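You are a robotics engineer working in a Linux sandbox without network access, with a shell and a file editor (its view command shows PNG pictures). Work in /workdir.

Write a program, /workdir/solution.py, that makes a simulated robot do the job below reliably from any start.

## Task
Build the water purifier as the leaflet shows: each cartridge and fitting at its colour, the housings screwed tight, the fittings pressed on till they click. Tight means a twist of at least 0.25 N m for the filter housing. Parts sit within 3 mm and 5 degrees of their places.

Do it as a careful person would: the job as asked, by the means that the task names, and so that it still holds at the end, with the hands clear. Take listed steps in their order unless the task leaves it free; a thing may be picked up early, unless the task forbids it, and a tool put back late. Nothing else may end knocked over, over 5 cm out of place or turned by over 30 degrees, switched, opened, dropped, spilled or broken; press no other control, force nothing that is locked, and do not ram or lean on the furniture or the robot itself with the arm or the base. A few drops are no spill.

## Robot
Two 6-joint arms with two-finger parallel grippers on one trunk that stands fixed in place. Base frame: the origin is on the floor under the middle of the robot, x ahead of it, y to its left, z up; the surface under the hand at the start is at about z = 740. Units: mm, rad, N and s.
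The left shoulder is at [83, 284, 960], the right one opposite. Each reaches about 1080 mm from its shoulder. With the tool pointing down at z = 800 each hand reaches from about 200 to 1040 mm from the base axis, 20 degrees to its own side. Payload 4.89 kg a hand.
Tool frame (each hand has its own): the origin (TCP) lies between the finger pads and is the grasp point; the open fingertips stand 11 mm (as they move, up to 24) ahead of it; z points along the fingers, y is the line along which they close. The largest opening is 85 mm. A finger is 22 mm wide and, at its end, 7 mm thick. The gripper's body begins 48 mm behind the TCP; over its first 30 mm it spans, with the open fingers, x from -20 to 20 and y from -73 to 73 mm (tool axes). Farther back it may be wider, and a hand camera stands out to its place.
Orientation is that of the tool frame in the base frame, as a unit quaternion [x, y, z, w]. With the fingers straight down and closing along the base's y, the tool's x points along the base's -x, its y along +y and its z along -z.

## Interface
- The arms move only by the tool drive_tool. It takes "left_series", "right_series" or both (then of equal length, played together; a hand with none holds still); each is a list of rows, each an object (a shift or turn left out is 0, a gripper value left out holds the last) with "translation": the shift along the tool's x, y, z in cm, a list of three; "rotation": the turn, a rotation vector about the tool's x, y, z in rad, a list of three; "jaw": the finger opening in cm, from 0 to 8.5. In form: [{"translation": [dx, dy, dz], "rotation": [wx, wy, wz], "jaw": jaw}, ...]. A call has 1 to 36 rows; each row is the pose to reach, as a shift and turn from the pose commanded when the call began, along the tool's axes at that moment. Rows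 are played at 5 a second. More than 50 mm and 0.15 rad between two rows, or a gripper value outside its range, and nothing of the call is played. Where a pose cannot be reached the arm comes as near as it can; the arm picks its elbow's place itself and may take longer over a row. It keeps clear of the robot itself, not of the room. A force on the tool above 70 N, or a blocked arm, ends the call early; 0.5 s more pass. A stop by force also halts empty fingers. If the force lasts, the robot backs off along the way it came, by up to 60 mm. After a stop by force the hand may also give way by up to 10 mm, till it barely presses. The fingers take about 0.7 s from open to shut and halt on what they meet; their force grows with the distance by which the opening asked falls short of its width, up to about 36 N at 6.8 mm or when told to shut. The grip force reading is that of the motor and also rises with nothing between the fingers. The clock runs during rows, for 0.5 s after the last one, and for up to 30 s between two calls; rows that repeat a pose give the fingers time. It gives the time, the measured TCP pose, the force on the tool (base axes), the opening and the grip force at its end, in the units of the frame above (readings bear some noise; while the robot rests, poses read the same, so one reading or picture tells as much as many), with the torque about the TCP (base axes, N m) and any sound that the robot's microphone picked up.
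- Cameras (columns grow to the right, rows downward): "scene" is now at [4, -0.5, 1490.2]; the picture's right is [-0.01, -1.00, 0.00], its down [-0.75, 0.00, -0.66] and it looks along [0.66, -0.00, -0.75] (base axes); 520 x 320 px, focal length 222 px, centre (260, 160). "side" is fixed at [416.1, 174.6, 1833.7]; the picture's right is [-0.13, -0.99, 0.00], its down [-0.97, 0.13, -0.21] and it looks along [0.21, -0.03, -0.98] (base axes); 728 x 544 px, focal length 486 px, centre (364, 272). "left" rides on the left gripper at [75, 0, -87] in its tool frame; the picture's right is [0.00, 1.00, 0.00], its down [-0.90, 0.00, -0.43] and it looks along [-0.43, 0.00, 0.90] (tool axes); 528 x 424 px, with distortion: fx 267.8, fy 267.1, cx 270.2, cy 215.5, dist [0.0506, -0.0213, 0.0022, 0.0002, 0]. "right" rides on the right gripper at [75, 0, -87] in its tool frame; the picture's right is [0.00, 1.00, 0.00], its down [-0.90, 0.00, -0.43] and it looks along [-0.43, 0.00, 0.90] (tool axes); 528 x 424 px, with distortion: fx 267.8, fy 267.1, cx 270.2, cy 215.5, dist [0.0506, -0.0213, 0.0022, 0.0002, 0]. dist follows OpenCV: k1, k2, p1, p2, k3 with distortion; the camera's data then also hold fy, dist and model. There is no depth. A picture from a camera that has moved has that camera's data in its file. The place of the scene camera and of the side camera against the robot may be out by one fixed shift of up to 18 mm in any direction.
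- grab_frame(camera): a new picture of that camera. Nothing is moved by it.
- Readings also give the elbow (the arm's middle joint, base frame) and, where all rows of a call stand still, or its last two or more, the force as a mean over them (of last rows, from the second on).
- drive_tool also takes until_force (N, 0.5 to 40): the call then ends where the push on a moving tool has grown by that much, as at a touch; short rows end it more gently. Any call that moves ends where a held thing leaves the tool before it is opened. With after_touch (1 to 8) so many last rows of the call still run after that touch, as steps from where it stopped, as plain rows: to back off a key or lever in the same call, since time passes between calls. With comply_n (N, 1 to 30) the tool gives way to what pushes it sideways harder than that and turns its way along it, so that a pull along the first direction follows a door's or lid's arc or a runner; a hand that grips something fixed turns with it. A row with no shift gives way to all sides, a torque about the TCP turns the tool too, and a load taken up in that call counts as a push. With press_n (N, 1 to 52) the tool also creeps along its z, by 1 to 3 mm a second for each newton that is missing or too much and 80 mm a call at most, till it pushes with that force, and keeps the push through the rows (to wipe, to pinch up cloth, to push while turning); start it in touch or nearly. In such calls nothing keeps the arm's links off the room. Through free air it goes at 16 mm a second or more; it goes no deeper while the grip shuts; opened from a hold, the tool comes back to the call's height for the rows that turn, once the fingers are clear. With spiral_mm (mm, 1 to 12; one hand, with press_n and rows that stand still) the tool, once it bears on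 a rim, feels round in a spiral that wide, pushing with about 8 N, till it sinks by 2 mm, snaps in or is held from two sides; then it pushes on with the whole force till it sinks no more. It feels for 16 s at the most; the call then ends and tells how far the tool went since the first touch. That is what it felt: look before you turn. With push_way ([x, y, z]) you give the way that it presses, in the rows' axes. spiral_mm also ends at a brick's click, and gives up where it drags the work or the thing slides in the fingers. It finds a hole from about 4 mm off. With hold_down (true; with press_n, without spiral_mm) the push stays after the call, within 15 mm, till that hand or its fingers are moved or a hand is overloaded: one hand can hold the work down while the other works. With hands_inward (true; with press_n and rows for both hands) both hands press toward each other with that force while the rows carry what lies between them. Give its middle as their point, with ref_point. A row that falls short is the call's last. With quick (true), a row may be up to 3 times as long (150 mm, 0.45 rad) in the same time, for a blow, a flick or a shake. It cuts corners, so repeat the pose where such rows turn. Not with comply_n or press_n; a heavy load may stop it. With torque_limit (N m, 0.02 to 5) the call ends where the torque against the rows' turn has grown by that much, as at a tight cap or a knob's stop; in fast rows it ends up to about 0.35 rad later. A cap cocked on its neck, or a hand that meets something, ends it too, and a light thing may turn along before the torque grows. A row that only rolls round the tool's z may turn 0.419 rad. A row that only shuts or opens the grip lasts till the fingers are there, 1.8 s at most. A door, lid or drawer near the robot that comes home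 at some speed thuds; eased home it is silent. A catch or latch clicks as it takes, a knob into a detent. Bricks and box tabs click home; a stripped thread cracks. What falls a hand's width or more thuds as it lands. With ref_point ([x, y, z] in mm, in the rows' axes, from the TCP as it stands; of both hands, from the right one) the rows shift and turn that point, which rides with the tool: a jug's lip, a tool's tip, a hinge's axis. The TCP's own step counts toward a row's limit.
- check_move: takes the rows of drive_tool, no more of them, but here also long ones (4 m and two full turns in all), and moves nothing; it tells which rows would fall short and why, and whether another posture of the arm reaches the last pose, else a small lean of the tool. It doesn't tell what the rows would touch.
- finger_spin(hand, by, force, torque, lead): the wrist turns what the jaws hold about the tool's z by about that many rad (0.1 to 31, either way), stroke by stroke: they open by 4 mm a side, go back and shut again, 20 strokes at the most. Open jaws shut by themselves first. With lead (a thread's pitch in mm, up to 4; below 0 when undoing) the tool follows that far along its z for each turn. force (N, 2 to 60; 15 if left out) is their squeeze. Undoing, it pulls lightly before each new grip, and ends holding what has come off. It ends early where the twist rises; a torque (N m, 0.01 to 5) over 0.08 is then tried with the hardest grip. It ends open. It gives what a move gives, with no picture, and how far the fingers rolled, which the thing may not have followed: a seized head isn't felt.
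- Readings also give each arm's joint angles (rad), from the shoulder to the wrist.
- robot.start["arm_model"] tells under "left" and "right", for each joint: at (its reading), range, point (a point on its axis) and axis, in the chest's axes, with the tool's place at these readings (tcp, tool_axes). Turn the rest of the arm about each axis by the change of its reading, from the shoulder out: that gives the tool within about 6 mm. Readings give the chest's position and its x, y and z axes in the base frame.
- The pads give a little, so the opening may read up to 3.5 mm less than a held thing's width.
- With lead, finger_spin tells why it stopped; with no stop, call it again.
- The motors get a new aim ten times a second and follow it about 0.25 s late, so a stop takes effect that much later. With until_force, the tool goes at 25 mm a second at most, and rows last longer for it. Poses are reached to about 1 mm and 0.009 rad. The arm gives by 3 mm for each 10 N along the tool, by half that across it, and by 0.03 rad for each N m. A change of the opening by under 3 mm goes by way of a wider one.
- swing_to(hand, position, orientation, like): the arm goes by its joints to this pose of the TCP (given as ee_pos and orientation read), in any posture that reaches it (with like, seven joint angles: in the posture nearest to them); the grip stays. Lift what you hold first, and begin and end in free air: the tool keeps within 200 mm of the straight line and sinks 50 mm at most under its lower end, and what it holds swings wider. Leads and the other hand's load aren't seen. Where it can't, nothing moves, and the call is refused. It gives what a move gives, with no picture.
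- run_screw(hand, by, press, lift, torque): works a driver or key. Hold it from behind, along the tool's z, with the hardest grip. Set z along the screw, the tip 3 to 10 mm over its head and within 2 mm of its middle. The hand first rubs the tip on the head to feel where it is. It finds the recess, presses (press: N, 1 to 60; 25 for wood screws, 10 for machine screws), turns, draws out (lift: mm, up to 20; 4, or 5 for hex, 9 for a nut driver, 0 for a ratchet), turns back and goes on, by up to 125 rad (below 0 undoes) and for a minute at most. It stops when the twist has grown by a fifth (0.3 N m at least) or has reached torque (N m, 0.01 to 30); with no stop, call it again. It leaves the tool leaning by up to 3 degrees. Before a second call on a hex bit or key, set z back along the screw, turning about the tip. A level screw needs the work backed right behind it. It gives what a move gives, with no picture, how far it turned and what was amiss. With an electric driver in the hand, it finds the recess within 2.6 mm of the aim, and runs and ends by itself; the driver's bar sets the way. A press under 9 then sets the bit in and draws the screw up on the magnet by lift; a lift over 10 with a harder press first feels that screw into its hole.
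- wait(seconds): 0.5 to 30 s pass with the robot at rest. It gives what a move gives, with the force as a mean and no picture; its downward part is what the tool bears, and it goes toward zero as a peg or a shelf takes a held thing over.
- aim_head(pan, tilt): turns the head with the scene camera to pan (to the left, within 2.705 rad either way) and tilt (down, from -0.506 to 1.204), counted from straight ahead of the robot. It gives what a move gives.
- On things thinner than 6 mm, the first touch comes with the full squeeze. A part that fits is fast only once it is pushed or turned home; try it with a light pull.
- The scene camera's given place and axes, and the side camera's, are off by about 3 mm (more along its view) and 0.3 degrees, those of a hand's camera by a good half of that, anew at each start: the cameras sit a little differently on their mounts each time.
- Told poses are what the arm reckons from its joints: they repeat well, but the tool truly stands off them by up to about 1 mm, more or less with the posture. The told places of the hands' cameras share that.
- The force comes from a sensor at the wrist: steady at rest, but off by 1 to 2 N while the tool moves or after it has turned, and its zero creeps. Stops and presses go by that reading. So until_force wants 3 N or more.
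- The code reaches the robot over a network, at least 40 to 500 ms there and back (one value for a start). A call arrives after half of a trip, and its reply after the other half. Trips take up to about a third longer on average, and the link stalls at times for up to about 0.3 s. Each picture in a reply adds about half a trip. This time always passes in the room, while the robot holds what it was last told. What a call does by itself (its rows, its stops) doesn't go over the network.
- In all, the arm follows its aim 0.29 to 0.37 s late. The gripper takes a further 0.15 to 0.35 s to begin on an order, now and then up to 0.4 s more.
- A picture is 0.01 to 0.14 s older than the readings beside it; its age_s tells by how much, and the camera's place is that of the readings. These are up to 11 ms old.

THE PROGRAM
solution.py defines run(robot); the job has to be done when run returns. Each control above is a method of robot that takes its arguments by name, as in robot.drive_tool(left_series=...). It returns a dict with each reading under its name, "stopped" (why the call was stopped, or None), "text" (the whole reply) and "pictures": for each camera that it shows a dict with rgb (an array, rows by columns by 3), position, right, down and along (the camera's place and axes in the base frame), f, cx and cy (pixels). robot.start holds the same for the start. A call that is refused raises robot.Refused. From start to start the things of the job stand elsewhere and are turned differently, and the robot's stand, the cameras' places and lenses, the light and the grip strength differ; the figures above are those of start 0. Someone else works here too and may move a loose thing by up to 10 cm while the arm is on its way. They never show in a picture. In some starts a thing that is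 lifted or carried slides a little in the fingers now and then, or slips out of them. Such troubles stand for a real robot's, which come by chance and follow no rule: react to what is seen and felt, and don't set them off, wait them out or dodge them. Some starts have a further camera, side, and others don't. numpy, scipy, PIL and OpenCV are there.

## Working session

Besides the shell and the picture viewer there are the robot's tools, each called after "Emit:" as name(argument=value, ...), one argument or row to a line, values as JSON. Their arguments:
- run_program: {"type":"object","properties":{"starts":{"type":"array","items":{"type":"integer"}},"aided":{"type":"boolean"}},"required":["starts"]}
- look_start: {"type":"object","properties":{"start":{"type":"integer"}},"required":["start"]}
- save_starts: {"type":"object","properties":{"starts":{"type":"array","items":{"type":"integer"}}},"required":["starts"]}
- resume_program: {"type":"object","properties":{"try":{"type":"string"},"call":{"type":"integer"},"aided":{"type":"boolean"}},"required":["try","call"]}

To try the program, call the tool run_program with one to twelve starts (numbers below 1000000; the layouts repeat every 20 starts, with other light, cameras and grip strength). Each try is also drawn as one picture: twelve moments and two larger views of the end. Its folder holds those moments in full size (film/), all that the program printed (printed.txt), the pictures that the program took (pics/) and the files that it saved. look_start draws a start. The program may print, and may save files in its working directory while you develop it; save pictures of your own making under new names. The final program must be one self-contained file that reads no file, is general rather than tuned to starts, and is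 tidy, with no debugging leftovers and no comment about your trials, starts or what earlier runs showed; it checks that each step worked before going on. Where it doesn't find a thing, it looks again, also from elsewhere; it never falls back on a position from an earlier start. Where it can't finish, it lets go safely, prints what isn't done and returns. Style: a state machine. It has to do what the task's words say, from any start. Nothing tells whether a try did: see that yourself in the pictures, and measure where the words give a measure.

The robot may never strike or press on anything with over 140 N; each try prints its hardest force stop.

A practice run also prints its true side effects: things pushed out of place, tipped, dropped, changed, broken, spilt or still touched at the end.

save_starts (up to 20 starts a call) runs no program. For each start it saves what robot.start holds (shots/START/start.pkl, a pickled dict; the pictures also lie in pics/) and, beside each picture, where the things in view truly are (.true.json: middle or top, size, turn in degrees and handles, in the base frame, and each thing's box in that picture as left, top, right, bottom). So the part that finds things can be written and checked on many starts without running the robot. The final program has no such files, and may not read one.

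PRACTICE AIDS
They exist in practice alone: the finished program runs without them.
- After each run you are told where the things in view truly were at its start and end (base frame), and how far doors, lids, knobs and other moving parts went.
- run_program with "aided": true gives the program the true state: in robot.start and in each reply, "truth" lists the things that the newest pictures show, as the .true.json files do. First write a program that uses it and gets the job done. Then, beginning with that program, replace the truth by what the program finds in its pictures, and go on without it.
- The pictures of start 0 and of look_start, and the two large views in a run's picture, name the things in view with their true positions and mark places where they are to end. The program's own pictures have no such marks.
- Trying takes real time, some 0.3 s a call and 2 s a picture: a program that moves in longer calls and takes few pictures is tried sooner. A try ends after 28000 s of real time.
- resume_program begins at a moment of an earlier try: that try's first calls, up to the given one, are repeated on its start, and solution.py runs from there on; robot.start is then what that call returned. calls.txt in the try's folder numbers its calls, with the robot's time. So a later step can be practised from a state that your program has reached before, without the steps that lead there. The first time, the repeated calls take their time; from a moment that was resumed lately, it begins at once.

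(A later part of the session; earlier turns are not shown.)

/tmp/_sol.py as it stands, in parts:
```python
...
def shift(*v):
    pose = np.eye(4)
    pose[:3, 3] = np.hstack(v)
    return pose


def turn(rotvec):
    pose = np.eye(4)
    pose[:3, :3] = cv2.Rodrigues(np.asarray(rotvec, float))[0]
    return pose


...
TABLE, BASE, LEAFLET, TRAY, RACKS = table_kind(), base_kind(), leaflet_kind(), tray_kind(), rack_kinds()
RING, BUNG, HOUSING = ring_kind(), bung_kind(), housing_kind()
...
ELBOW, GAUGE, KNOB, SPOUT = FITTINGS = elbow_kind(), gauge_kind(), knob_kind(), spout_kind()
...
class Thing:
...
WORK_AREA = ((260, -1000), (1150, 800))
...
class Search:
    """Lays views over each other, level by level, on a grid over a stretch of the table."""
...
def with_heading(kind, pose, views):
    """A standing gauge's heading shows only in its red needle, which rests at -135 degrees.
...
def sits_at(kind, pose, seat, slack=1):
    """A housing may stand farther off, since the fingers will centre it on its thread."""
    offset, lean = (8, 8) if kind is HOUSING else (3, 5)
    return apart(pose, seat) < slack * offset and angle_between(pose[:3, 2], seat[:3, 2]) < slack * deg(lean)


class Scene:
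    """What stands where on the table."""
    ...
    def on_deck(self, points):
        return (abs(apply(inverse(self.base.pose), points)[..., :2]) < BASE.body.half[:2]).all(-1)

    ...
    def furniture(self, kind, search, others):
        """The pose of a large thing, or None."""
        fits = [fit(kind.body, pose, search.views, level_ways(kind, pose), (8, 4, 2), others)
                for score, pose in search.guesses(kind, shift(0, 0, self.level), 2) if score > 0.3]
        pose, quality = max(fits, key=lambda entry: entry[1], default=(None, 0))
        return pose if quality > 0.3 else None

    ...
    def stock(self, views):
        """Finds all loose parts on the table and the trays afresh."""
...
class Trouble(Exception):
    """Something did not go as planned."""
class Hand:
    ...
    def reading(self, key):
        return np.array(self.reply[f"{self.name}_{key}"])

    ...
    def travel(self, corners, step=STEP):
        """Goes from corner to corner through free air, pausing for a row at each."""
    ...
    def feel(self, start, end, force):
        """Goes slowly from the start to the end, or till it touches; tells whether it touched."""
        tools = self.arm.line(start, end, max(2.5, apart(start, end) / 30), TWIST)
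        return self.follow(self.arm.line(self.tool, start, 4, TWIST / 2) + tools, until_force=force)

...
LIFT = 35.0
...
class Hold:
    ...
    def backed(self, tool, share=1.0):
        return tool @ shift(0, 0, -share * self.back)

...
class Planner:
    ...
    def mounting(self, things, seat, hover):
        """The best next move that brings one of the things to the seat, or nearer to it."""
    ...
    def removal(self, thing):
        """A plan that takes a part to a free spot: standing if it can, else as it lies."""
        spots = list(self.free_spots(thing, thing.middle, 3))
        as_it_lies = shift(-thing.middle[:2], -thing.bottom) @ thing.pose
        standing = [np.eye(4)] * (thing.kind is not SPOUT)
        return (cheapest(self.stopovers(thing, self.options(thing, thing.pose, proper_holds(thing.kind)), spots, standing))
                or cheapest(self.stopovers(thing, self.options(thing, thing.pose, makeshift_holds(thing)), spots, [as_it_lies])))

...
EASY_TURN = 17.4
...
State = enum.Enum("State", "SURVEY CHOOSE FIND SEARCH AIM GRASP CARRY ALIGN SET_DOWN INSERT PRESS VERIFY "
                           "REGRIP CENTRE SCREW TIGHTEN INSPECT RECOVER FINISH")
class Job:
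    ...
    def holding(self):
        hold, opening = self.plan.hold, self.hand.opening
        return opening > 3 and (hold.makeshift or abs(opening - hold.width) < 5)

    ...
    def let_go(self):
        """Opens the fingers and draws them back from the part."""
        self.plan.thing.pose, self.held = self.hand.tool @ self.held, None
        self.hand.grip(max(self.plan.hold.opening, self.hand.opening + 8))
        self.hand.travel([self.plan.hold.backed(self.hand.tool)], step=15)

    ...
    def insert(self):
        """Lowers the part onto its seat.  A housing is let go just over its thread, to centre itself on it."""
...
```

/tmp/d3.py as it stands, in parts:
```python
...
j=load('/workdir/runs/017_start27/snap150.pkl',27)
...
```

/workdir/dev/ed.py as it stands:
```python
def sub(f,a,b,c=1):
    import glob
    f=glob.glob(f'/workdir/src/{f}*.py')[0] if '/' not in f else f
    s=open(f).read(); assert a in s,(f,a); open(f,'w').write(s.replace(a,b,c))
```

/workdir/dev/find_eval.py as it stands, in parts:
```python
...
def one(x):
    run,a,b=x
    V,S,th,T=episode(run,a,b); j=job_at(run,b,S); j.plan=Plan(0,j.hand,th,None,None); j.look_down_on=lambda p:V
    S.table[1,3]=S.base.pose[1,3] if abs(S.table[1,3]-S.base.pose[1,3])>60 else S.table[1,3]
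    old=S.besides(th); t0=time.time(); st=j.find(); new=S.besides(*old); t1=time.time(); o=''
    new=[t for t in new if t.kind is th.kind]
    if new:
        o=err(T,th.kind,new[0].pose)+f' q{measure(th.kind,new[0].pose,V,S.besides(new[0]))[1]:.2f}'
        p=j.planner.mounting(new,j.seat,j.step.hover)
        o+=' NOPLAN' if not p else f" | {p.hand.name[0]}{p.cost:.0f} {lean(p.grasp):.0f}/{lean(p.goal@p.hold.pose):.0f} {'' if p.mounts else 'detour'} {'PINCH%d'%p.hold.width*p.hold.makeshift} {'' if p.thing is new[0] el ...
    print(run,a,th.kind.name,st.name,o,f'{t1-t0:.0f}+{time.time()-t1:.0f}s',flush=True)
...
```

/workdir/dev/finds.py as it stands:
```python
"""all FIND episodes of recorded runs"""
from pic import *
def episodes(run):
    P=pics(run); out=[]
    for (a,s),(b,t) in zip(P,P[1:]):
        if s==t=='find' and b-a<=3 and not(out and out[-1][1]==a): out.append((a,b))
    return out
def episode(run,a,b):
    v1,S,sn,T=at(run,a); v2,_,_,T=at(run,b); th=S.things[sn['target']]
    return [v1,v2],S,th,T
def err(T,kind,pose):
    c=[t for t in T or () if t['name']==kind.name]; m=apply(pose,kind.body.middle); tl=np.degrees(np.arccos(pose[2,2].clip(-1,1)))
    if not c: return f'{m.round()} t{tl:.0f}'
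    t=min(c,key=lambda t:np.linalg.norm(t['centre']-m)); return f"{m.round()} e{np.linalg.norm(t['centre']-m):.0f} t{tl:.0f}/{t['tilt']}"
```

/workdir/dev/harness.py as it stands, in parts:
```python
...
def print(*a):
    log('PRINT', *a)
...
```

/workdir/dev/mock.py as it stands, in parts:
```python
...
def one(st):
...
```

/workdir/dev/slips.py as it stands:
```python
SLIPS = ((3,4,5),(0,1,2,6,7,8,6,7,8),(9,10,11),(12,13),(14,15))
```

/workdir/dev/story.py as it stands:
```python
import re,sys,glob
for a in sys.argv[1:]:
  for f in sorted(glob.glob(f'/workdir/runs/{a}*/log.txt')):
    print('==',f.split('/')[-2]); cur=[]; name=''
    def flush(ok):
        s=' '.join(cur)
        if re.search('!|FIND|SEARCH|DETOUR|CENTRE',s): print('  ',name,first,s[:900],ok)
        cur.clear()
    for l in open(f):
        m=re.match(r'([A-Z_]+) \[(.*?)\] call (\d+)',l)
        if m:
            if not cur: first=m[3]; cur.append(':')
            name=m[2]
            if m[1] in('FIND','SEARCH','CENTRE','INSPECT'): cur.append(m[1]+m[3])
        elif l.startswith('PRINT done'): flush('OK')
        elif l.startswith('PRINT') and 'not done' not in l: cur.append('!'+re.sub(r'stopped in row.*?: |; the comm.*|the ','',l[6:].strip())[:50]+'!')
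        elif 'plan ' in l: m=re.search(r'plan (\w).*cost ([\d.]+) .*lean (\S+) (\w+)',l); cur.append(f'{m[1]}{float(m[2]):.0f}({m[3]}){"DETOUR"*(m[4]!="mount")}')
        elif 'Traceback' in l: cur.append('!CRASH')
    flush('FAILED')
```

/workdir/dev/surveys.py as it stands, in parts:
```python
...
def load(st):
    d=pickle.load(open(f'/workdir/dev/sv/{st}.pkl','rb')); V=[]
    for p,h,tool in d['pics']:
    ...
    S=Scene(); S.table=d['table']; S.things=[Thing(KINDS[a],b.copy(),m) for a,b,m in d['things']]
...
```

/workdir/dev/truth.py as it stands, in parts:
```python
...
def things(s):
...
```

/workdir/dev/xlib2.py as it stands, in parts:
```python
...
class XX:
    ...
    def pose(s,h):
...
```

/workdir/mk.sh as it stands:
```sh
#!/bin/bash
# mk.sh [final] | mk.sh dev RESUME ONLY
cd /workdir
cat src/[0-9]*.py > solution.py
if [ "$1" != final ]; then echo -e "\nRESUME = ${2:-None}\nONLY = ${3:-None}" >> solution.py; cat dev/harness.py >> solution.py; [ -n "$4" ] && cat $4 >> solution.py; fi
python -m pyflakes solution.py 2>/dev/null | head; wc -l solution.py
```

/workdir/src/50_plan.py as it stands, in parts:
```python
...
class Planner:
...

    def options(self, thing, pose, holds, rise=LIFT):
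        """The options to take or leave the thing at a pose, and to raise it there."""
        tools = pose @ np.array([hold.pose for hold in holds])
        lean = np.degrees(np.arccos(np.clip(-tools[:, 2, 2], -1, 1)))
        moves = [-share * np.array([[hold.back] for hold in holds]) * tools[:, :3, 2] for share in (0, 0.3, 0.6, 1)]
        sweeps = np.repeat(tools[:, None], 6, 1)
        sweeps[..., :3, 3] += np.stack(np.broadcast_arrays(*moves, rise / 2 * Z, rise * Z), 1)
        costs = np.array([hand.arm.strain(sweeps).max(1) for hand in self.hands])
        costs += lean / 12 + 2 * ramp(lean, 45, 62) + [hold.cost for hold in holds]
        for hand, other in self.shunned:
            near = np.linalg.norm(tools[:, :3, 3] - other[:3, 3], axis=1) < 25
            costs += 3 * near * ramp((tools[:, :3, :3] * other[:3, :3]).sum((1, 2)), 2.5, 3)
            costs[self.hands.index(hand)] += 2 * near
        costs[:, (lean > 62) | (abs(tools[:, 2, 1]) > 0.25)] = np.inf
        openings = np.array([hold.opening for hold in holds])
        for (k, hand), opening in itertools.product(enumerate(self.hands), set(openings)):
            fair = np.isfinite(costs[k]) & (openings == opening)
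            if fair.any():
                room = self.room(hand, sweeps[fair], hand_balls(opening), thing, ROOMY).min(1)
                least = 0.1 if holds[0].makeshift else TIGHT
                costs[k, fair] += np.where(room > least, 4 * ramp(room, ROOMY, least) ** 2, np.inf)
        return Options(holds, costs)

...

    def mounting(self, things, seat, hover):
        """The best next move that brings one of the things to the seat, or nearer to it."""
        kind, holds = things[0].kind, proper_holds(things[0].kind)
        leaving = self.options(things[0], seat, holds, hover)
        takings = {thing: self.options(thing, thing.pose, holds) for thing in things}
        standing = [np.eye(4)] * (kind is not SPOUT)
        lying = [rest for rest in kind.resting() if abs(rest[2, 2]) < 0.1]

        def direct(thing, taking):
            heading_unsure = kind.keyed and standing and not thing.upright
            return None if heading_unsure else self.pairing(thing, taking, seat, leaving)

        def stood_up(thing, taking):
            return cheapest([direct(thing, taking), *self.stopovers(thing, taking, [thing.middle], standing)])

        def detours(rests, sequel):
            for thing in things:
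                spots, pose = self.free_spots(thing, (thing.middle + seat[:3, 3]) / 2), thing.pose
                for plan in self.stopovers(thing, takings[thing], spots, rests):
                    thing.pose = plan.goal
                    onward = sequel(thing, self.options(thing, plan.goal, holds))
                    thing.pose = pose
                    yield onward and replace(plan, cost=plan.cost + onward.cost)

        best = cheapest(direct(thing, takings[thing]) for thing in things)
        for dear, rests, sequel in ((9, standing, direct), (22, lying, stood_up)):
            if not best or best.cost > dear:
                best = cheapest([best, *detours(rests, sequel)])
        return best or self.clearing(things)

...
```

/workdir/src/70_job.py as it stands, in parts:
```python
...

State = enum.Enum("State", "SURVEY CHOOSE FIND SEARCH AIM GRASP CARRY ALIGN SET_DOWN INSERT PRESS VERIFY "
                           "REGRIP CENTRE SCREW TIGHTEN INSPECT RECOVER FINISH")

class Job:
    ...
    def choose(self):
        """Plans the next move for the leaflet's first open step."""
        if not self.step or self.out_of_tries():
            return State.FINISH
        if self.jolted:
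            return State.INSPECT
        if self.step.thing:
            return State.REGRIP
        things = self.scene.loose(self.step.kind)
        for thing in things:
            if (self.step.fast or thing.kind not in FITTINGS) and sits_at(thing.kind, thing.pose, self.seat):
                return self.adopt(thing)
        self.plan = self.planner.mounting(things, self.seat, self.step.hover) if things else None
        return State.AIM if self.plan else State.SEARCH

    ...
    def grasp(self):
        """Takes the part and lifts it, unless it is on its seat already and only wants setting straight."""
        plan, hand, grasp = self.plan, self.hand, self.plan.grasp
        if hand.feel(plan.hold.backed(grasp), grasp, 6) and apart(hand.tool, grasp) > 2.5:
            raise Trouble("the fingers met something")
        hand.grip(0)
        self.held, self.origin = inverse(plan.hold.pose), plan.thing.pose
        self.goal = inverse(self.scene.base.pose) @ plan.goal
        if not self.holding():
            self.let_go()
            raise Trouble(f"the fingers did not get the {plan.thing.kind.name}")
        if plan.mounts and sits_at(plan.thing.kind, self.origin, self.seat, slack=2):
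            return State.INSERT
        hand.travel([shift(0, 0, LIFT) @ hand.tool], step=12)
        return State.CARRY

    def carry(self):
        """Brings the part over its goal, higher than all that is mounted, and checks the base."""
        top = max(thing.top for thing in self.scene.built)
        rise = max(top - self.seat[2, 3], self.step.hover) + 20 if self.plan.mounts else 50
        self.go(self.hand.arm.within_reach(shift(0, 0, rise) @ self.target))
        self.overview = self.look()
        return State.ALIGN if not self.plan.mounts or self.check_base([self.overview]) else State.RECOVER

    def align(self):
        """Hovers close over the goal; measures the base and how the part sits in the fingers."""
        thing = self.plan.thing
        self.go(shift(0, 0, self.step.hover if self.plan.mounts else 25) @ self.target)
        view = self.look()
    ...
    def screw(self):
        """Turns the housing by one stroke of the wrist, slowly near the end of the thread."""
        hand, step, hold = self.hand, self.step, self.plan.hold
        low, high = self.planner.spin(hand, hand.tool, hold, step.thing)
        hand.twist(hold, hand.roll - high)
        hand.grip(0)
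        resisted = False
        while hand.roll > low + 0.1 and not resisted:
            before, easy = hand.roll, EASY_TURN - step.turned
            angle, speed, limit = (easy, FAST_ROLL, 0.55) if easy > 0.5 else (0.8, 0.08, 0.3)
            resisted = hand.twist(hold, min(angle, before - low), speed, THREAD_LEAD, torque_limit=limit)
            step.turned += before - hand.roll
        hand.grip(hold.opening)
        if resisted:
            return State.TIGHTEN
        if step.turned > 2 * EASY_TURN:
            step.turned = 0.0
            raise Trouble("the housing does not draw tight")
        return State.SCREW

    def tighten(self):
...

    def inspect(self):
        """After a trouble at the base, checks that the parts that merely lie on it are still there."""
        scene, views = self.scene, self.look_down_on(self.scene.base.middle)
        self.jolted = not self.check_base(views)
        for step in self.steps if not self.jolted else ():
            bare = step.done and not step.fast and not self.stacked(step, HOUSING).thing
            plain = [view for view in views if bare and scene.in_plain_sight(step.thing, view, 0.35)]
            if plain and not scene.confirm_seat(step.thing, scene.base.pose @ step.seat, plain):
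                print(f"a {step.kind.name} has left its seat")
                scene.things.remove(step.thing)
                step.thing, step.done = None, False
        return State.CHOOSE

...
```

```bash
cd /workdir/dev; export OMP_NUM_THREADS=1; cat > /tmp/t.py <<'EOF'
import sys; sys.path.insert(0,'/workdir/dev')
from surveys import *
from finds import err
_en=Scene.enlist
def enlist(s,k,v,R):
    if k in (BUNG,GAUGE):
        print(k.name)
        for r in sorted(R,key=lambda r:-r.merit)[:3]: print('     ',f'm{r.merit:.2f} q{r.quality:.2f} sc{2*(r.merit-r.quality):.2f}',err(None,k,r.pose))
    return _en(s,k,v,R)
Scene.enlist=enlist
for st in (34,65):
    V,S,T=load(st); S.table=S.furniture(TABLE,Search(V,*WORK_AREA,5),()); S.stock(V)
    print([(x['name'],x['centre'],x['tilt']) for x in T if 'bung' in x['name'] or 'gauge' in x['name']])
EOF
python /tmp/t.py
```

```text
top bung
      m1.34 q0.91 sc0.86 [364. 288. 750.] t0
      m1.33 q0.92 sc0.81 [710. 365. 750.] t0
      m1.12 q0.79 sc0.65 [713. 368. 750.] t56
top bung
      m1.33 q0.92 sc0.81 [710. 365. 750.] t0
      m1.12 q0.79 sc0.65 [713. 368. 750.] t56
      m1.02 q0.70 sc0.65 [708. 370. 750.] t56
top bung
      m0.87 q0.64 sc0.47 [348. 461. 752.] t90
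      m0.82 q0.51 sc0.61 [346. 460. 750.] t0
      m0.82 q0.53 sc0.57 [344. 464. 750.] t56
pressure gauge
      m1.07 q0.76 sc0.62 [415.  -7. 755.] t0
      m0.81 q0.67 sc0.28 [415.  -9. 754.] t9
      m0.80 q0.66 sc0.28 [413.  -7. 753.] t9
[('top bung', [710.0, 364.0, 750.0], 0), ('top bung', [348.0, 461.0, 752.0], 90), ('top bung', [364.0, 287.0, 751.0], 9), ('pressure gauge', [413.0, -7.0, 754.0], 0)]
top bung
      m1.33 q0.92 sc0.82 [397. 313. 750.] t0
      m1.31 q0.88 sc0.86 [401. 239. 750.] t0
      m1.17 q0.76 sc0.82 [569.  89. 750.] t0
top bung
      m1.31 q0.88 sc0.86 [401. 239. 750.] t0
      m1.17 q0.76 sc0.82 [569.  89. 750.] t0
      m0.96 q0.65 sc0.62 [566.  91. 750.] t56
top bung
      m1.17 q0.76 sc0.82 [569.  89. 750.] t0
      m0.99 q0.68 sc0.62 [567.  91. 749.] t36
      m0.96 q0.65 sc0.62 [566.  91. 750.] t56
pressure gauge
      m0.76 q0.51 sc0.51 [ 760. -414.  755.] t64
      m0.66 q0.41 sc0.51 [ 760. -415.  752.] t67
      m0.64 q0.39 sc0.51 [ 760. -415.  751.] t65
[('top bung', [401.0, 239.0, 750.0], 0), ('top bung', [398.0, 313.0, 750.0], 0), ('top bung', [569.0, 88.0, 750.0], 0), ('pressure gauge', [759.0, -413.0, 755.0], 65)]
```

```bash
cd /workdir; cat > /tmp/e.py <<'EOF'
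import sys; sys.path.insert(0,'/workdir/dev')
from ed import sub
sub('35','''        """Adds a part by the best of the readings that are good enough; tells whether there was one."""
        fair = [reading for reading in readings if min(reading.quality, reading.merit - 0.33) > kind.least]
        if fair:
            self.things.append(Thing(kind, with_heading(kind, max(fair, key=lambda reading: reading.merit).pose, views)))
        return bool(fair)
''','''        """Adds a part by the best of the readings that are good enough; tells whether there was one.
        Any thin streak looks somewhat like a spout, which therefore needs merit too."""
        fair = [r for r in readings if r.quality > kind.least and (kind is not SPOUT or r.merit > 0.75)]
        if fair:
            best = max(fair, key=lambda reading: reading.merit)
            self.things.append(Thing(kind, with_heading(kind, best.pose, views)))
        return bool(fair)
''')
sub('35','[(0.7, seat @ turn(lean))','[(0.6, seat @ turn(lean))')
EOF
python /tmp/e.py; cd dev; export OMP_NUM_THREADS=1; time python mock.py
```

```text
22 cpu7 t764 n256 riR4 riR4 riR4 caR0 caR0 caR3(10,10) buR4 buR4 buR8(10,10) hoR0 sR5 hoR3(10,10) sR5 hoL6(30,30) sR5 knR3 gaR0 spR4 elR3 
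21 cpu12 t809 n268 riL4 riL4 riL4 caR0 caR0 caR0 buR4 buL4 buL6 hoL0 sL5 hoL0 sL5 hoL0 sL5 knL20(45,45)>[508.  90.] knL8(45,45) gaL1 spL3(10,10) elL2(10,10) 
23 cpu6 t785 n262 riL3 riR4 riR4 caR0 caR0 caR0 buR4 buL5 buR7 hoR0 sR5 hoR1 sR5 hoL4(20,20) sR5 knR0 gaR0 spR4 elR3 
24 cpu6 t777 n260 riL4 riL4 riL4 caR0 caR0 caR0 buR4 buL4 buL5 hoL0 sL5 hoL0 sL5 hoL0 sL5 knL0 gaR1 spL1 elL2 
25 cpu7 t800 n268 riL4 riL4 riL4 caR0 caR0 caR0 buR4 buR4 buR4 hoR0 sR5 hoL0 sL5 hoL0 sL5 knL1 gaR10(20,45)>[ 892. -440.] gaR0 spL3(10,10) elR2 
26 cpu5 t782 n262 riL4 riL4 riR4 caR0 caR0 caR0 buR4 buL4 buL8(10,10) hoL0 sL5 hoL0 sL5 hoL4(20,20) sR5 knR1 gaR2 spR2 elR2 
27 cpu9 t805 n267 riL4 riL4 riL4 caR0 caR0 caR0 buL4 buL6 buL16(45,45)>[436.   4.] buL4 hoL0 sL5 hoL0 sL5 hoL0 sL5 knR2(10,10) gaR1 spR1 elR4 
28 cpu7 t829 n275 riL4 riR4 riR4 caR0 caR0 caR2(10,10) buR4 buL5 buL8>[748. -56.] buR4 hoR0 sR5 hoL2(10,10) sR5 hoL6(30,30) sR5 knR2 gaR1 spR1 elR2 
29 cpu6 t765 n255 riL4 riL4 riL4 caR1 caR0 caR0 buL4 buL4 buL5 hoL0 sL5 hoL0 sL5 hoL0 sL5 knL2(10,10) gaR3 spR5 elR2 
30 cpu7 t782 n260 riR4 riR3 riR4 caR0 caR0 caR0 buR4 buL4 buL6 hoR1 sR5 hoL1 sL5 hoL0 sL5 knL1 gaR2 spR1 elR2 
31 cpu11 t779 n259 riL4 riL4 riL4 caR0 caR0 caR0 buL4 buL7(10,10) buL9(10,10) hoL0 sL5 hoL0 sL5 hoL0 sL5 knL0 gaL1 spL2 elL2 
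32 cpu10 t811 n272 riL4 riR4 riR4 caR0 caR0 caR0 buR4 buR4 buL9>[628.   4.] buR4 hoL1 sL5 hoL2(10,10) sR4 hoR2(10,10) sR5 knR0 gaR1 spR4 elR3 
33 cpu8 t783 n259 riL4 riL4 riL4 caR0 caR0 caR0 buR4 buL4 buL5 hoR0 sR5 hoR0 sR5 hoR0 sR5 knL1 gaR1 spR1 elR3(10,10) 
35 cpu11 t784 n261 riL3 riL4 riL4 caR0 caR0 caR0 buR4 buR4 buL6 hoL0 sL5 hoL0 sL5 hoL0 sL5 knR1 gaR0 spR2 elL9(20,20) 
36 cpu8 t767 n257 riL4 riL4 riL4 caR0 caR0 caR0 buL4 buL4 buL4 hoL0 sL5 hoL0 sL5 hoL0 sL5 knL0 gaL1 spL2 elR2 
37 cpu6 t770 n260 riL4 riL4 riR4 caR0 caR0 caR0 buR4 buR4 buR6 hoR0 sR5 hoR0 sR5 hoR0 sR5 knR0 gaR0 spR2 elL2(10,10) 
34 cpu38 t858 n279 riL4 riL4 riL4 caR0 caR0 caR0 buR7 buL8 buL17>[412. 114.] buR15(45,45)>[412.  88.] buR4 hoL0 sL5 hoL0 sL5 hoL0 sL5 knL0 gaL0 spL1 elL2(10,10) 
39 cpu11 t904 n295 riL4 riR4 riL8>[688.  16.] riR4 caR2(10,10) caR1 caR0 buR7(10,10) buR4 buL11(10,10)>[ 604. -152.] buR4 hoL2(10,10) sL0 hoL4(20,20) sR4 hoR4(20,20) sR5 knR0 gaR0 spR4 elR2(10,10) 
40 cpu7 t764 n257 riL4 riL4 riL4 caR1 caR0 caR0 buR4 buR4 buL4 hoL0 sL5 hoL0 sL5 hoL0 sL5 knL0 gaR3(10,10) spR4 elR2 
38 cpu42 t867 n278 riL4 riL4 riL4 caL0 caR0 caR0 buL5 buL5 buL16>[ 470. -104.] buL15(45,45)>[ 460. -104.] buL4 hoL0 sL5 hoL0 sL5 hoL0 sL5 knR4 gaR1 spR5 elR3 
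real	2m1.310s
user	3m37.279s
sys	0m4.999s
```

```bash
cd /workdir; python dev/story.py 020 019 | cut -c1-520
```

```text
== 020_start61
   sealing ring 29 : l4(0/0) !carry: INJECTED slip! FIND39 l4(0/0) !grasp: fingers met something! FIND51 l4(0/0) OK
   sealing ring 70 : l4(10/0) !grasp: fingers met something! FIND77 l6(10/0) !grasp: fingers did not get sealing ring! FIND91 l4(0/0) OK
   sediment cartridge 111 : r0(0/0) !carry: INJECTED slip! FIND123 r0(0/0) OK
   filter housing 224 : l0(0/0) l0(0/0) CENTRE246 OK
   filter housing 274 : l0(0/0) l0(0/0) CENTRE294 OK
   filter housing 330 : l0(0/0) !carry: INJECTED slip! FIND340 l13(0/0)DETOUR l8(45/45) CENTRE377 OK
   tap knob 405 : l20(45/45)DETOUR !carry: INJECTED slip! FIND417 l6(41/30) OK
   spout 453 : l3(14/10) !carry: INJECTED slip! FIND465 SEARCH470 SEARCH483 l24(30/30)DETOUR FIND503 l18(5/5)DETOUR FIND511 l17(5/5)DETOUR FIND517 l17(5/5)DETOUR FIND525 l17(5/5)DETOUR FIND531 l18(5/5)DETOUR FIND539 l17(5/5)DETOUR FIND547 l18(5/5)DETOUR FIND553 l17(5/5)DETOUR FIND559 FAILED
== 020_start62
   sealing ring 0 : r4(0/0) !carry: INJECTED slip! FIND24 r4(0/0) OK
   sediment cartridge 75 : SEARCH75 SEARCH93 SEARCH111 SEARCH129 SEARCH147 SEARCH165 FAILED
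== 020_start63
   carbon cartridge 79 : r0(0/0) !carry: INJECTED slip! FIND89 INSPECT93 r0(0/0) OK
   top bung 161 : r6(0/0) !carry: INJECTED slip! FIND172 INSPECT176 SEARCH180 SEARCH198 SEARCH216 SEARCH234 SEARCH252 FAILED
== 020_start64
   sealing ring 30 : r4(0/0) !carry: INJECTED slip! FIND40 INSPECT44 l4(0/0) OK
   sealing ring 100 : r0(0/0) !carry: INJECTED slip! FIND110 INSPECT114 !a sealing ring has left its seat! SEARCH118 r6(0/0) !align: arm fell short of its aim! OK
   carbon cartridge 155 : INSPECT155 SEARCH159 l21(30/30)DETOUR l9(30/60) OK
   filter housing 273 : l0(0/0) !carry: held thing left tool! FIND283 l0(0/0) CENTRE306 OK
   filter housing 334 : l0(0/0) !carry: INJECTED slip! FIND344 l0(0/0) CENTRE367 OK
   filter housing 396 : l12(0/0)DETOUR l8(45/45) CENTRE429 OK
   pressure gauge 474 : r1(0/0) !carry: INJECTED slip! FIND486 r1(0/0) OK
   inlet elbow 525 : l2(0/0) !carry: INJECTED slip! FIND536 SEARCH540 SEARCH553 SEARCH567 SEARCH581 SEARCH595 FAILED
== 020_start65
   sealing ring 30 : r4(0/0) !carry: INJECTED slip! FIND40 INSPECT44 r4(0/0) OK
   carbon cartridge 99 : r0(0/0) !carry: INJECTED slip! FIND109 INSPECT113 r0(0/0) OK
   filter housing 194 : r0(0/0) !carry: INJECTED slip! FIND205 SEARCH209 INSPECT222 l0(0/0) CENTRE247 OK
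   pressure gauge 375 : r11(19/45)DETOUR !carry: INJECTED slip! FIND388 r24(45/45)DETOUR r13(45/45)DETOUR r1(0/0) r1(0/0) OK
   spout 439 : l2(4/0) !carry: INJECTED slip! FIND452 SEARCH456 INSPECT469 SEARCH474 SEARCH487 SEARCH501 SEARCH515 FAILED
== 020_start66
   carbon cartridge 78 : r0(0/0) !carry: INJECTED slip! FIND88 SEARCH92 INSPECT110 SEARCH114 SEARCH127 SEARCH146 SEARCH164 FAILED
== 020_start68
   sealing ring 0 : r4(0/0) !carry: INJECTED slip! FIND24 r4(0/0) OK
   sealing ring 60 : r4(0/0) FIND62 SEARCH66 SEARCH79 SEARCH93 SEARCH107 SEARCH121 FAILED
== 020_start69
   sediment cartridge 63 : r1(0/0) !carry: INJECTED slip! FIND75 r13(30/60) OK
   top bung 142 : l4(0/0) !carry: INJECTED slip! FIND152 l6(0/0) OK
   top bung 172 : l17(0/0)DETOUR r16(45/45)DETOUR r4(0/0) OK
   filter housing 301 : l0(0/0) !carry: INJECTED slip! FIND311 INSPECT315 l8(45/45) l10(45/45) FIND337 SEARCH341 INSPECT359 r0(0/0) FIND366 r1(9/0) CENTRE389 !screw: housing does not draw tight! INSPECT441 CENTRE449 !screw: housing does not draw tight! INSPECT501 CENTRE509 !screw: housing does not draw tight! FAILED
== 019_start43
   filter housing 156 : r0(0/0) FIND159 l0(0/0) CENTRE183 OK
== 019_start44
   top bung 141 : l6(0/0) FIND145 l7(10/10) !insert: top bung has slipped! FIND162 !find: held thing left tool! FIND164 INSPECT168 OK
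   filter housing 253 : l0(0/0) CENTRE271 !screw: housing does not draw tight! INSPECT322 CENTRE330 !screw: housing does not draw tight! INSPECT381 CENTRE389 !screw: housing does not draw tight! INSPECT451 CENTRE459 !screw: housing does not draw tight! INSPECT510 CENTRE518 FAILED
== 019_start45
   filter housing 156 : r0(0/0) FIND161 l0(0/0) CENTRE184 OK
   pressure gauge 309 : r11(20/45)DETOUR r0(0/0) r0(0/0) OK
== 019_start47
   top bung 138 : l16(45/45)DETOUR l4(0/0) OK
   filter housing 249 : l0(0/0) FIND253 l1(0/0) CENTRE275 OK
== 019_start49
== 019_start50
== 019_start51
== 019_start52
   sealing ring 29 : r4(0/0) !carry: held thing left tool! INSPECT46 l5(0/0) FIND53 SEARCH57 l5(0/0) OK
   top bung 185 : l9(0/0)DETOUR r4(0/0) FIND207 r4(0/0) OK
== 019_start55
== 019_start56
   filter housing 235 : l0(0/0) CENTRE253 OK
   spout 315 : r0(0/0) !press: spout did not click! OK
== 019_start57
   filter housing 196 : r0(0/0) !grasp: held thing left tool! FIND204 r0(0/0) CENTRE229 OK
   spout 330 : r0(0/0) !press: spout did not click! !press: spout did not click! INSPECT362 r4(1/0) OK
== 019_start60
```

```bash
cd /workdir; cat > /tmp/e.py <<'EOF'
import sys; sys.path.insert(0,'/workdir/dev')
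from ed import sub
sub('50','''    def options(self, thing, pose, holds, rise=LIFT):
        """The options to take or leave the thing at a pose, and to raise it there."""
        tools = pose @ np.array([hold.pose for hold in holds])
''','''    def lift(self, thing, pose):
        """How far a thing moves straight up from a pose; a housing on the base has to clear its cartridge."""
        return HOUSING.body.height if thing.kind is HOUSING and self.scene.on_deck(pose[:3, 3]) else LIFT

    def options(self, thing, pose, holds):
        """The options to take or leave the thing at a pose."""
        tools, rise = pose @ np.array([hold.pose for hold in holds]), self.lift(thing, pose)
''')
sub('50','def mounting(self, things, seat, hover):','def mounting(self, things, seat):')
sub('50','self.options(things[0], seat, holds, hover)','self.options(things[0], seat, holds)')
sub('70','self.planner.mounting(things, self.seat, self.step.hover)','self.planner.mounting(things, self.seat)')
sub('/workdir/dev/find_eval.py','j.seat,j.step.hover)','j.seat)')
sub('70','''        if plan.mounts and sits_at(plan.thing.kind, self.origin, self.seat, slack=2):
            return State.INSERT
        hand.travel([shift(0, 0, LIFT) @ hand.tool], step=12)
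        return State.CARRY
''','''        if plan.mounts and sits_at(plan.thing.kind, self.origin, self.seat, slack=2):
            return State.INSERT
        return State.LIFT

    def lift(self):
        """Raises the part straight up; off the base warily, since it may be caught there or stir other parts."""
        hand, thing = self.hand, self.plan.thing
        raised = shift(0, 0, self.planner.lift(thing, self.origin)) @ hand.tool
        if not self.scene.on_deck(thing.middle):
            hand.travel([raised], step=12)
            return State.CARRY
        self.jolted = True
        if hand.feel(hand.tool, raised, 8) and self.holding():
            self.let_go()
            raise Trouble(f"the {thing.kind.name} is caught")
        return State.CARRY
''')
sub('70','''"""Takes the part and lifts it, unless it is on its seat already and only wants setting straight."""''','''"""Takes the part.  One that is on its seat already only wants setting straight."""''')
sub('70','''        if plan.mounts and sits_at(plan.thing.kind, self.origin, self.seat, slack=2):
            return State.INSERT
        return State.LIFT
''','''        on_seat = plan.mounts and sits_at(plan.thing.kind, self.origin, self.seat, slack=2)
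        return State.INSERT if on_seat else State.LIFT
''')
sub('70','''"SURVEY CHOOSE FIND SEARCH AIM GRASP CARRY ALIGN SET_DOWN INSERT PRESS VERIFY "
                           "REGRIP CENTRE SCREW TIGHTEN INSPECT RECOVER FINISH")''','''"SURVEY CHOOSE FIND SEARCH AIM GRASP LIFT CARRY ALIGN SET_DOWN INSERT PRESS VERIFY "
                           "REGRIP CENTRE SCREW TIGHTEN TAKE_OFF INSPECT RECOVER FINISH")''')
sub('70','''        if step.turned > 2 * EASY_TURN:
            step.turned = 0.0
            raise Trouble("the housing does not draw tight")
        return State.SCREW
''','''        return State.SCREW if step.turned < 2 * EASY_TURN else State.TAKE_OFF
''')
sub('70','''    def inspect(self):
''','''    def take_off(self):
        """Plans to put aside a housing whose thread does not catch, so that what is under it can be inspected."""
        step = self.step
        print("the housing does not draw tight")
        self.hand.travel([self.plan.hold.backed(self.hand.tool)], step=15)
        self.plan = self.planner.removal(step.thing)
        step.thing.mounted, step.thing, step.turned = False, None, 0.0
        return State.AIM if self.plan else State.CHOOSE

    def inspect(self):
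''')
EOF
python /tmp/e.py; ./mk.sh dev; cd dev; export OMP_NUM_THREADS=1; time python mock.py 22 28 39 26; time python find_eval.py 020 2>&1 | cut -c1-200
```

```text
2226 solution.py
22 cpu9 t766 n256 riR4 riR4 riR4 caR0 caR0 caR3(10,10) buR4 buR4 buR8(10,10) hoR0 sR5 hoR3(10,10) sR5 hoL6(30,30) sR5 knR3 gaR0 spR4 elR3 
28 cpu12 t833 n275 riL4 riR4 riR4 caR0 caR0 caR2(10,10) buR4 buL5 buL8>[748. -56.] buR4 hoR0 sR5 hoL2(10,10) sR5 hoL6(30,30) sR5 knR2 gaR1 spR1 elR2 
26 cpu7 t784 n262 riL4 riL4 riR4 caR0 caR0 caR0 buR4 buL4 buL9(10,10) hoL0 sL5 hoL0 sL5 hoL4(20,20) sR5 knR1 gaR2 spR2 elR2 
39 cpu13 t905 n295 riL4 riR4 riL8>[688.  16.] riR4 caR2(10,10) caR1 caR0 buR7(10,10) buR4 buL11(10,10)>[ 604. -152.] buR4 hoL3(10,10) sL0 hoL4(20,20) sR4 hoR4(20,20) sR5 knR0 gaR0 spR4 elR2(10,10) 
020_start61 53 sealing ring CHOOSE [578. 290. 750.] e0 t10/9 q0.84 | l4 10/0    1+0s
020_start61 41 sealing ring CHOOSE [577. 290. 746.] e4 t0/9 q0.75 | l3 0/0    1+1s
020_start61 79 sealing ring CHOOSE [578. 290. 751.] e1 t10/9 q0.88 | l4 10/0    1+0s
020_start61 93 sealing ring CHOOSE [584. 265. 746.] e1 t0/0 q0.96 | l4 0/0    1+0s
020_start61 125 sediment cartridge CHOOSE [ 696. -245.  789.] e2 t0/0 q0.85 | r0 0/0    1+0s
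020_start61 419 tap knob CHOOSE [489.  23. 753.] e1 t71/90 q0.76 | l6 41/30    4+0s
020_start61 342 filter housing CHOOSE [922. 499. 769.] e1 t90/90 q0.76 | l13 0/0 detour   3+3s
020_start61 468 spout CHOOSE [ 564. -156.  752.] t90 q0.78 | l8 46/45    3+0s
020_start61 505 spout SEARCH  4+0s
020_start61 519 spout SEARCH  3+0s
020_start61 513 spout SEARCH  5+0s
020_start61 527 spout SEARCH  3+0s
020_start61 533 spout SEARCH  4+0s
020_start61 541 spout SEARCH  3+0s
020_start61 549 spout SEARCH  4+0s
020_start61 555 spout SEARCH  3+0s
020_start61 561 spout SEARCH  3+0s
020_start62 26 sealing ring CHOOSE [631. 139. 754.] e1 t0/0 q0.73 | r4 0/0    1+0s
020_start63 91 carbon cartridge CHOOSE [ 785. -340.  789.] e1 t0/0 q0.91 | r0 0/0    1+0s
020_start64 42 sealing ring CHOOSE [543. 180. 742.] e7 t0/166 q0.72 | r5 0/0    2+0s
020_start63 174 top bung CHOOSE [727. -77. 784.] e1 t90/90 q0.77 | r16 0/0 detour PINCH25  2+2s
020_start64 285 filter housing CHOOSE [520. 299. 802.] e1 t0/0 q0.70 | l0 0/0    2+0s
020_start64 112 carbon cartridge CHOOSE [519.  65. 792.] e1 t90/90 q0.71 | r22 0/0 detour PINCH39  4+1s
020_start64 346 filter housing CHOOSE [813. 430. 769.] e1 t90/90 q0.73 | l12 0/0 detour   2+2s
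020_start64 488 pressure gauge CHOOSE [ 468. -104.  759.] e1 t0/0 q0.90 | r1 0/0    4+0s
020_start65 42 sealing ring CHOOSE [538.  88. 752.] e1 t22/22 q0.94 | r5 22/0    1+0s
020_start65 111 carbon cartridge CHOOSE [568. -79. 817.] e1 t0/0 q0.88 | r0 0/0    3+0s
020_start64 538 inlet elbow CHOOSE [ 440. -107.  753.] e1 t90/90 q0.83 | l21 0/0 detour PINCH40  4+4s
020_start65 207 filter housing CHOOSE [620. 114. 773.] e4 t80/82 q0.61 | l8 35/45    3+0s
020_start65 390 pressure gauge CHOOSE [ 835. -298.  755.] e2 t180/180 q0.71 | r24 45/45 detour   3+3s
020_start66 90 carbon cartridge CHOOSE [ 792. -231.  780.] e3 t63/63 q0.91 | r6 43/20    3+0s
020_start65 454 spout CHOOSE [ 649. -184.  757.] t75 q0.69 | l11 0/0 detour PINCH7  5+3s
020_start68 26 sealing ring CHOOSE [645.  33. 756.] e1 t21/21 q0.63 | r7 21/0    1+0s
020_start68 64 sealing ring CHOOSE [660.  -5. 752.] e1 t23/157 q0.89 | r9 23/0    1+0s
020_start69 77 sediment cartridge CHOOSE [ 862. -479.  760.] e1 t90/90 q0.93 | r13 30/60    1+1s
020_start69 313 filter housing CHOOSE [553. 140. 773.] e7 t90/88 q0.44 | l8 45/45    2+0s
020_start69 154 top bung CHOOSE [690. 156. 756.] e1 t90/90 q0.78 | l16 0/0 detour PINCH25  3+3s
020_start69 339 filter housing CHOOSE [534. -27. 837.] e2 t10/9 q0.59 | l1 10/0    3+0s
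020_start69 368 filter housing CHOOSE [532. -26. 837.] e1 t9/9 q0.56 | r1 9/0    3+0s
real	0m22.597s
user	0m40.883s
sys	0m1.070s

real	1m11.431s
user	2m15.476s
sys	0m1.366s
```

```bash
cd /workdir; ./mk.sh dev None None dev/slips.py
```

```text
2227 solution.py
```

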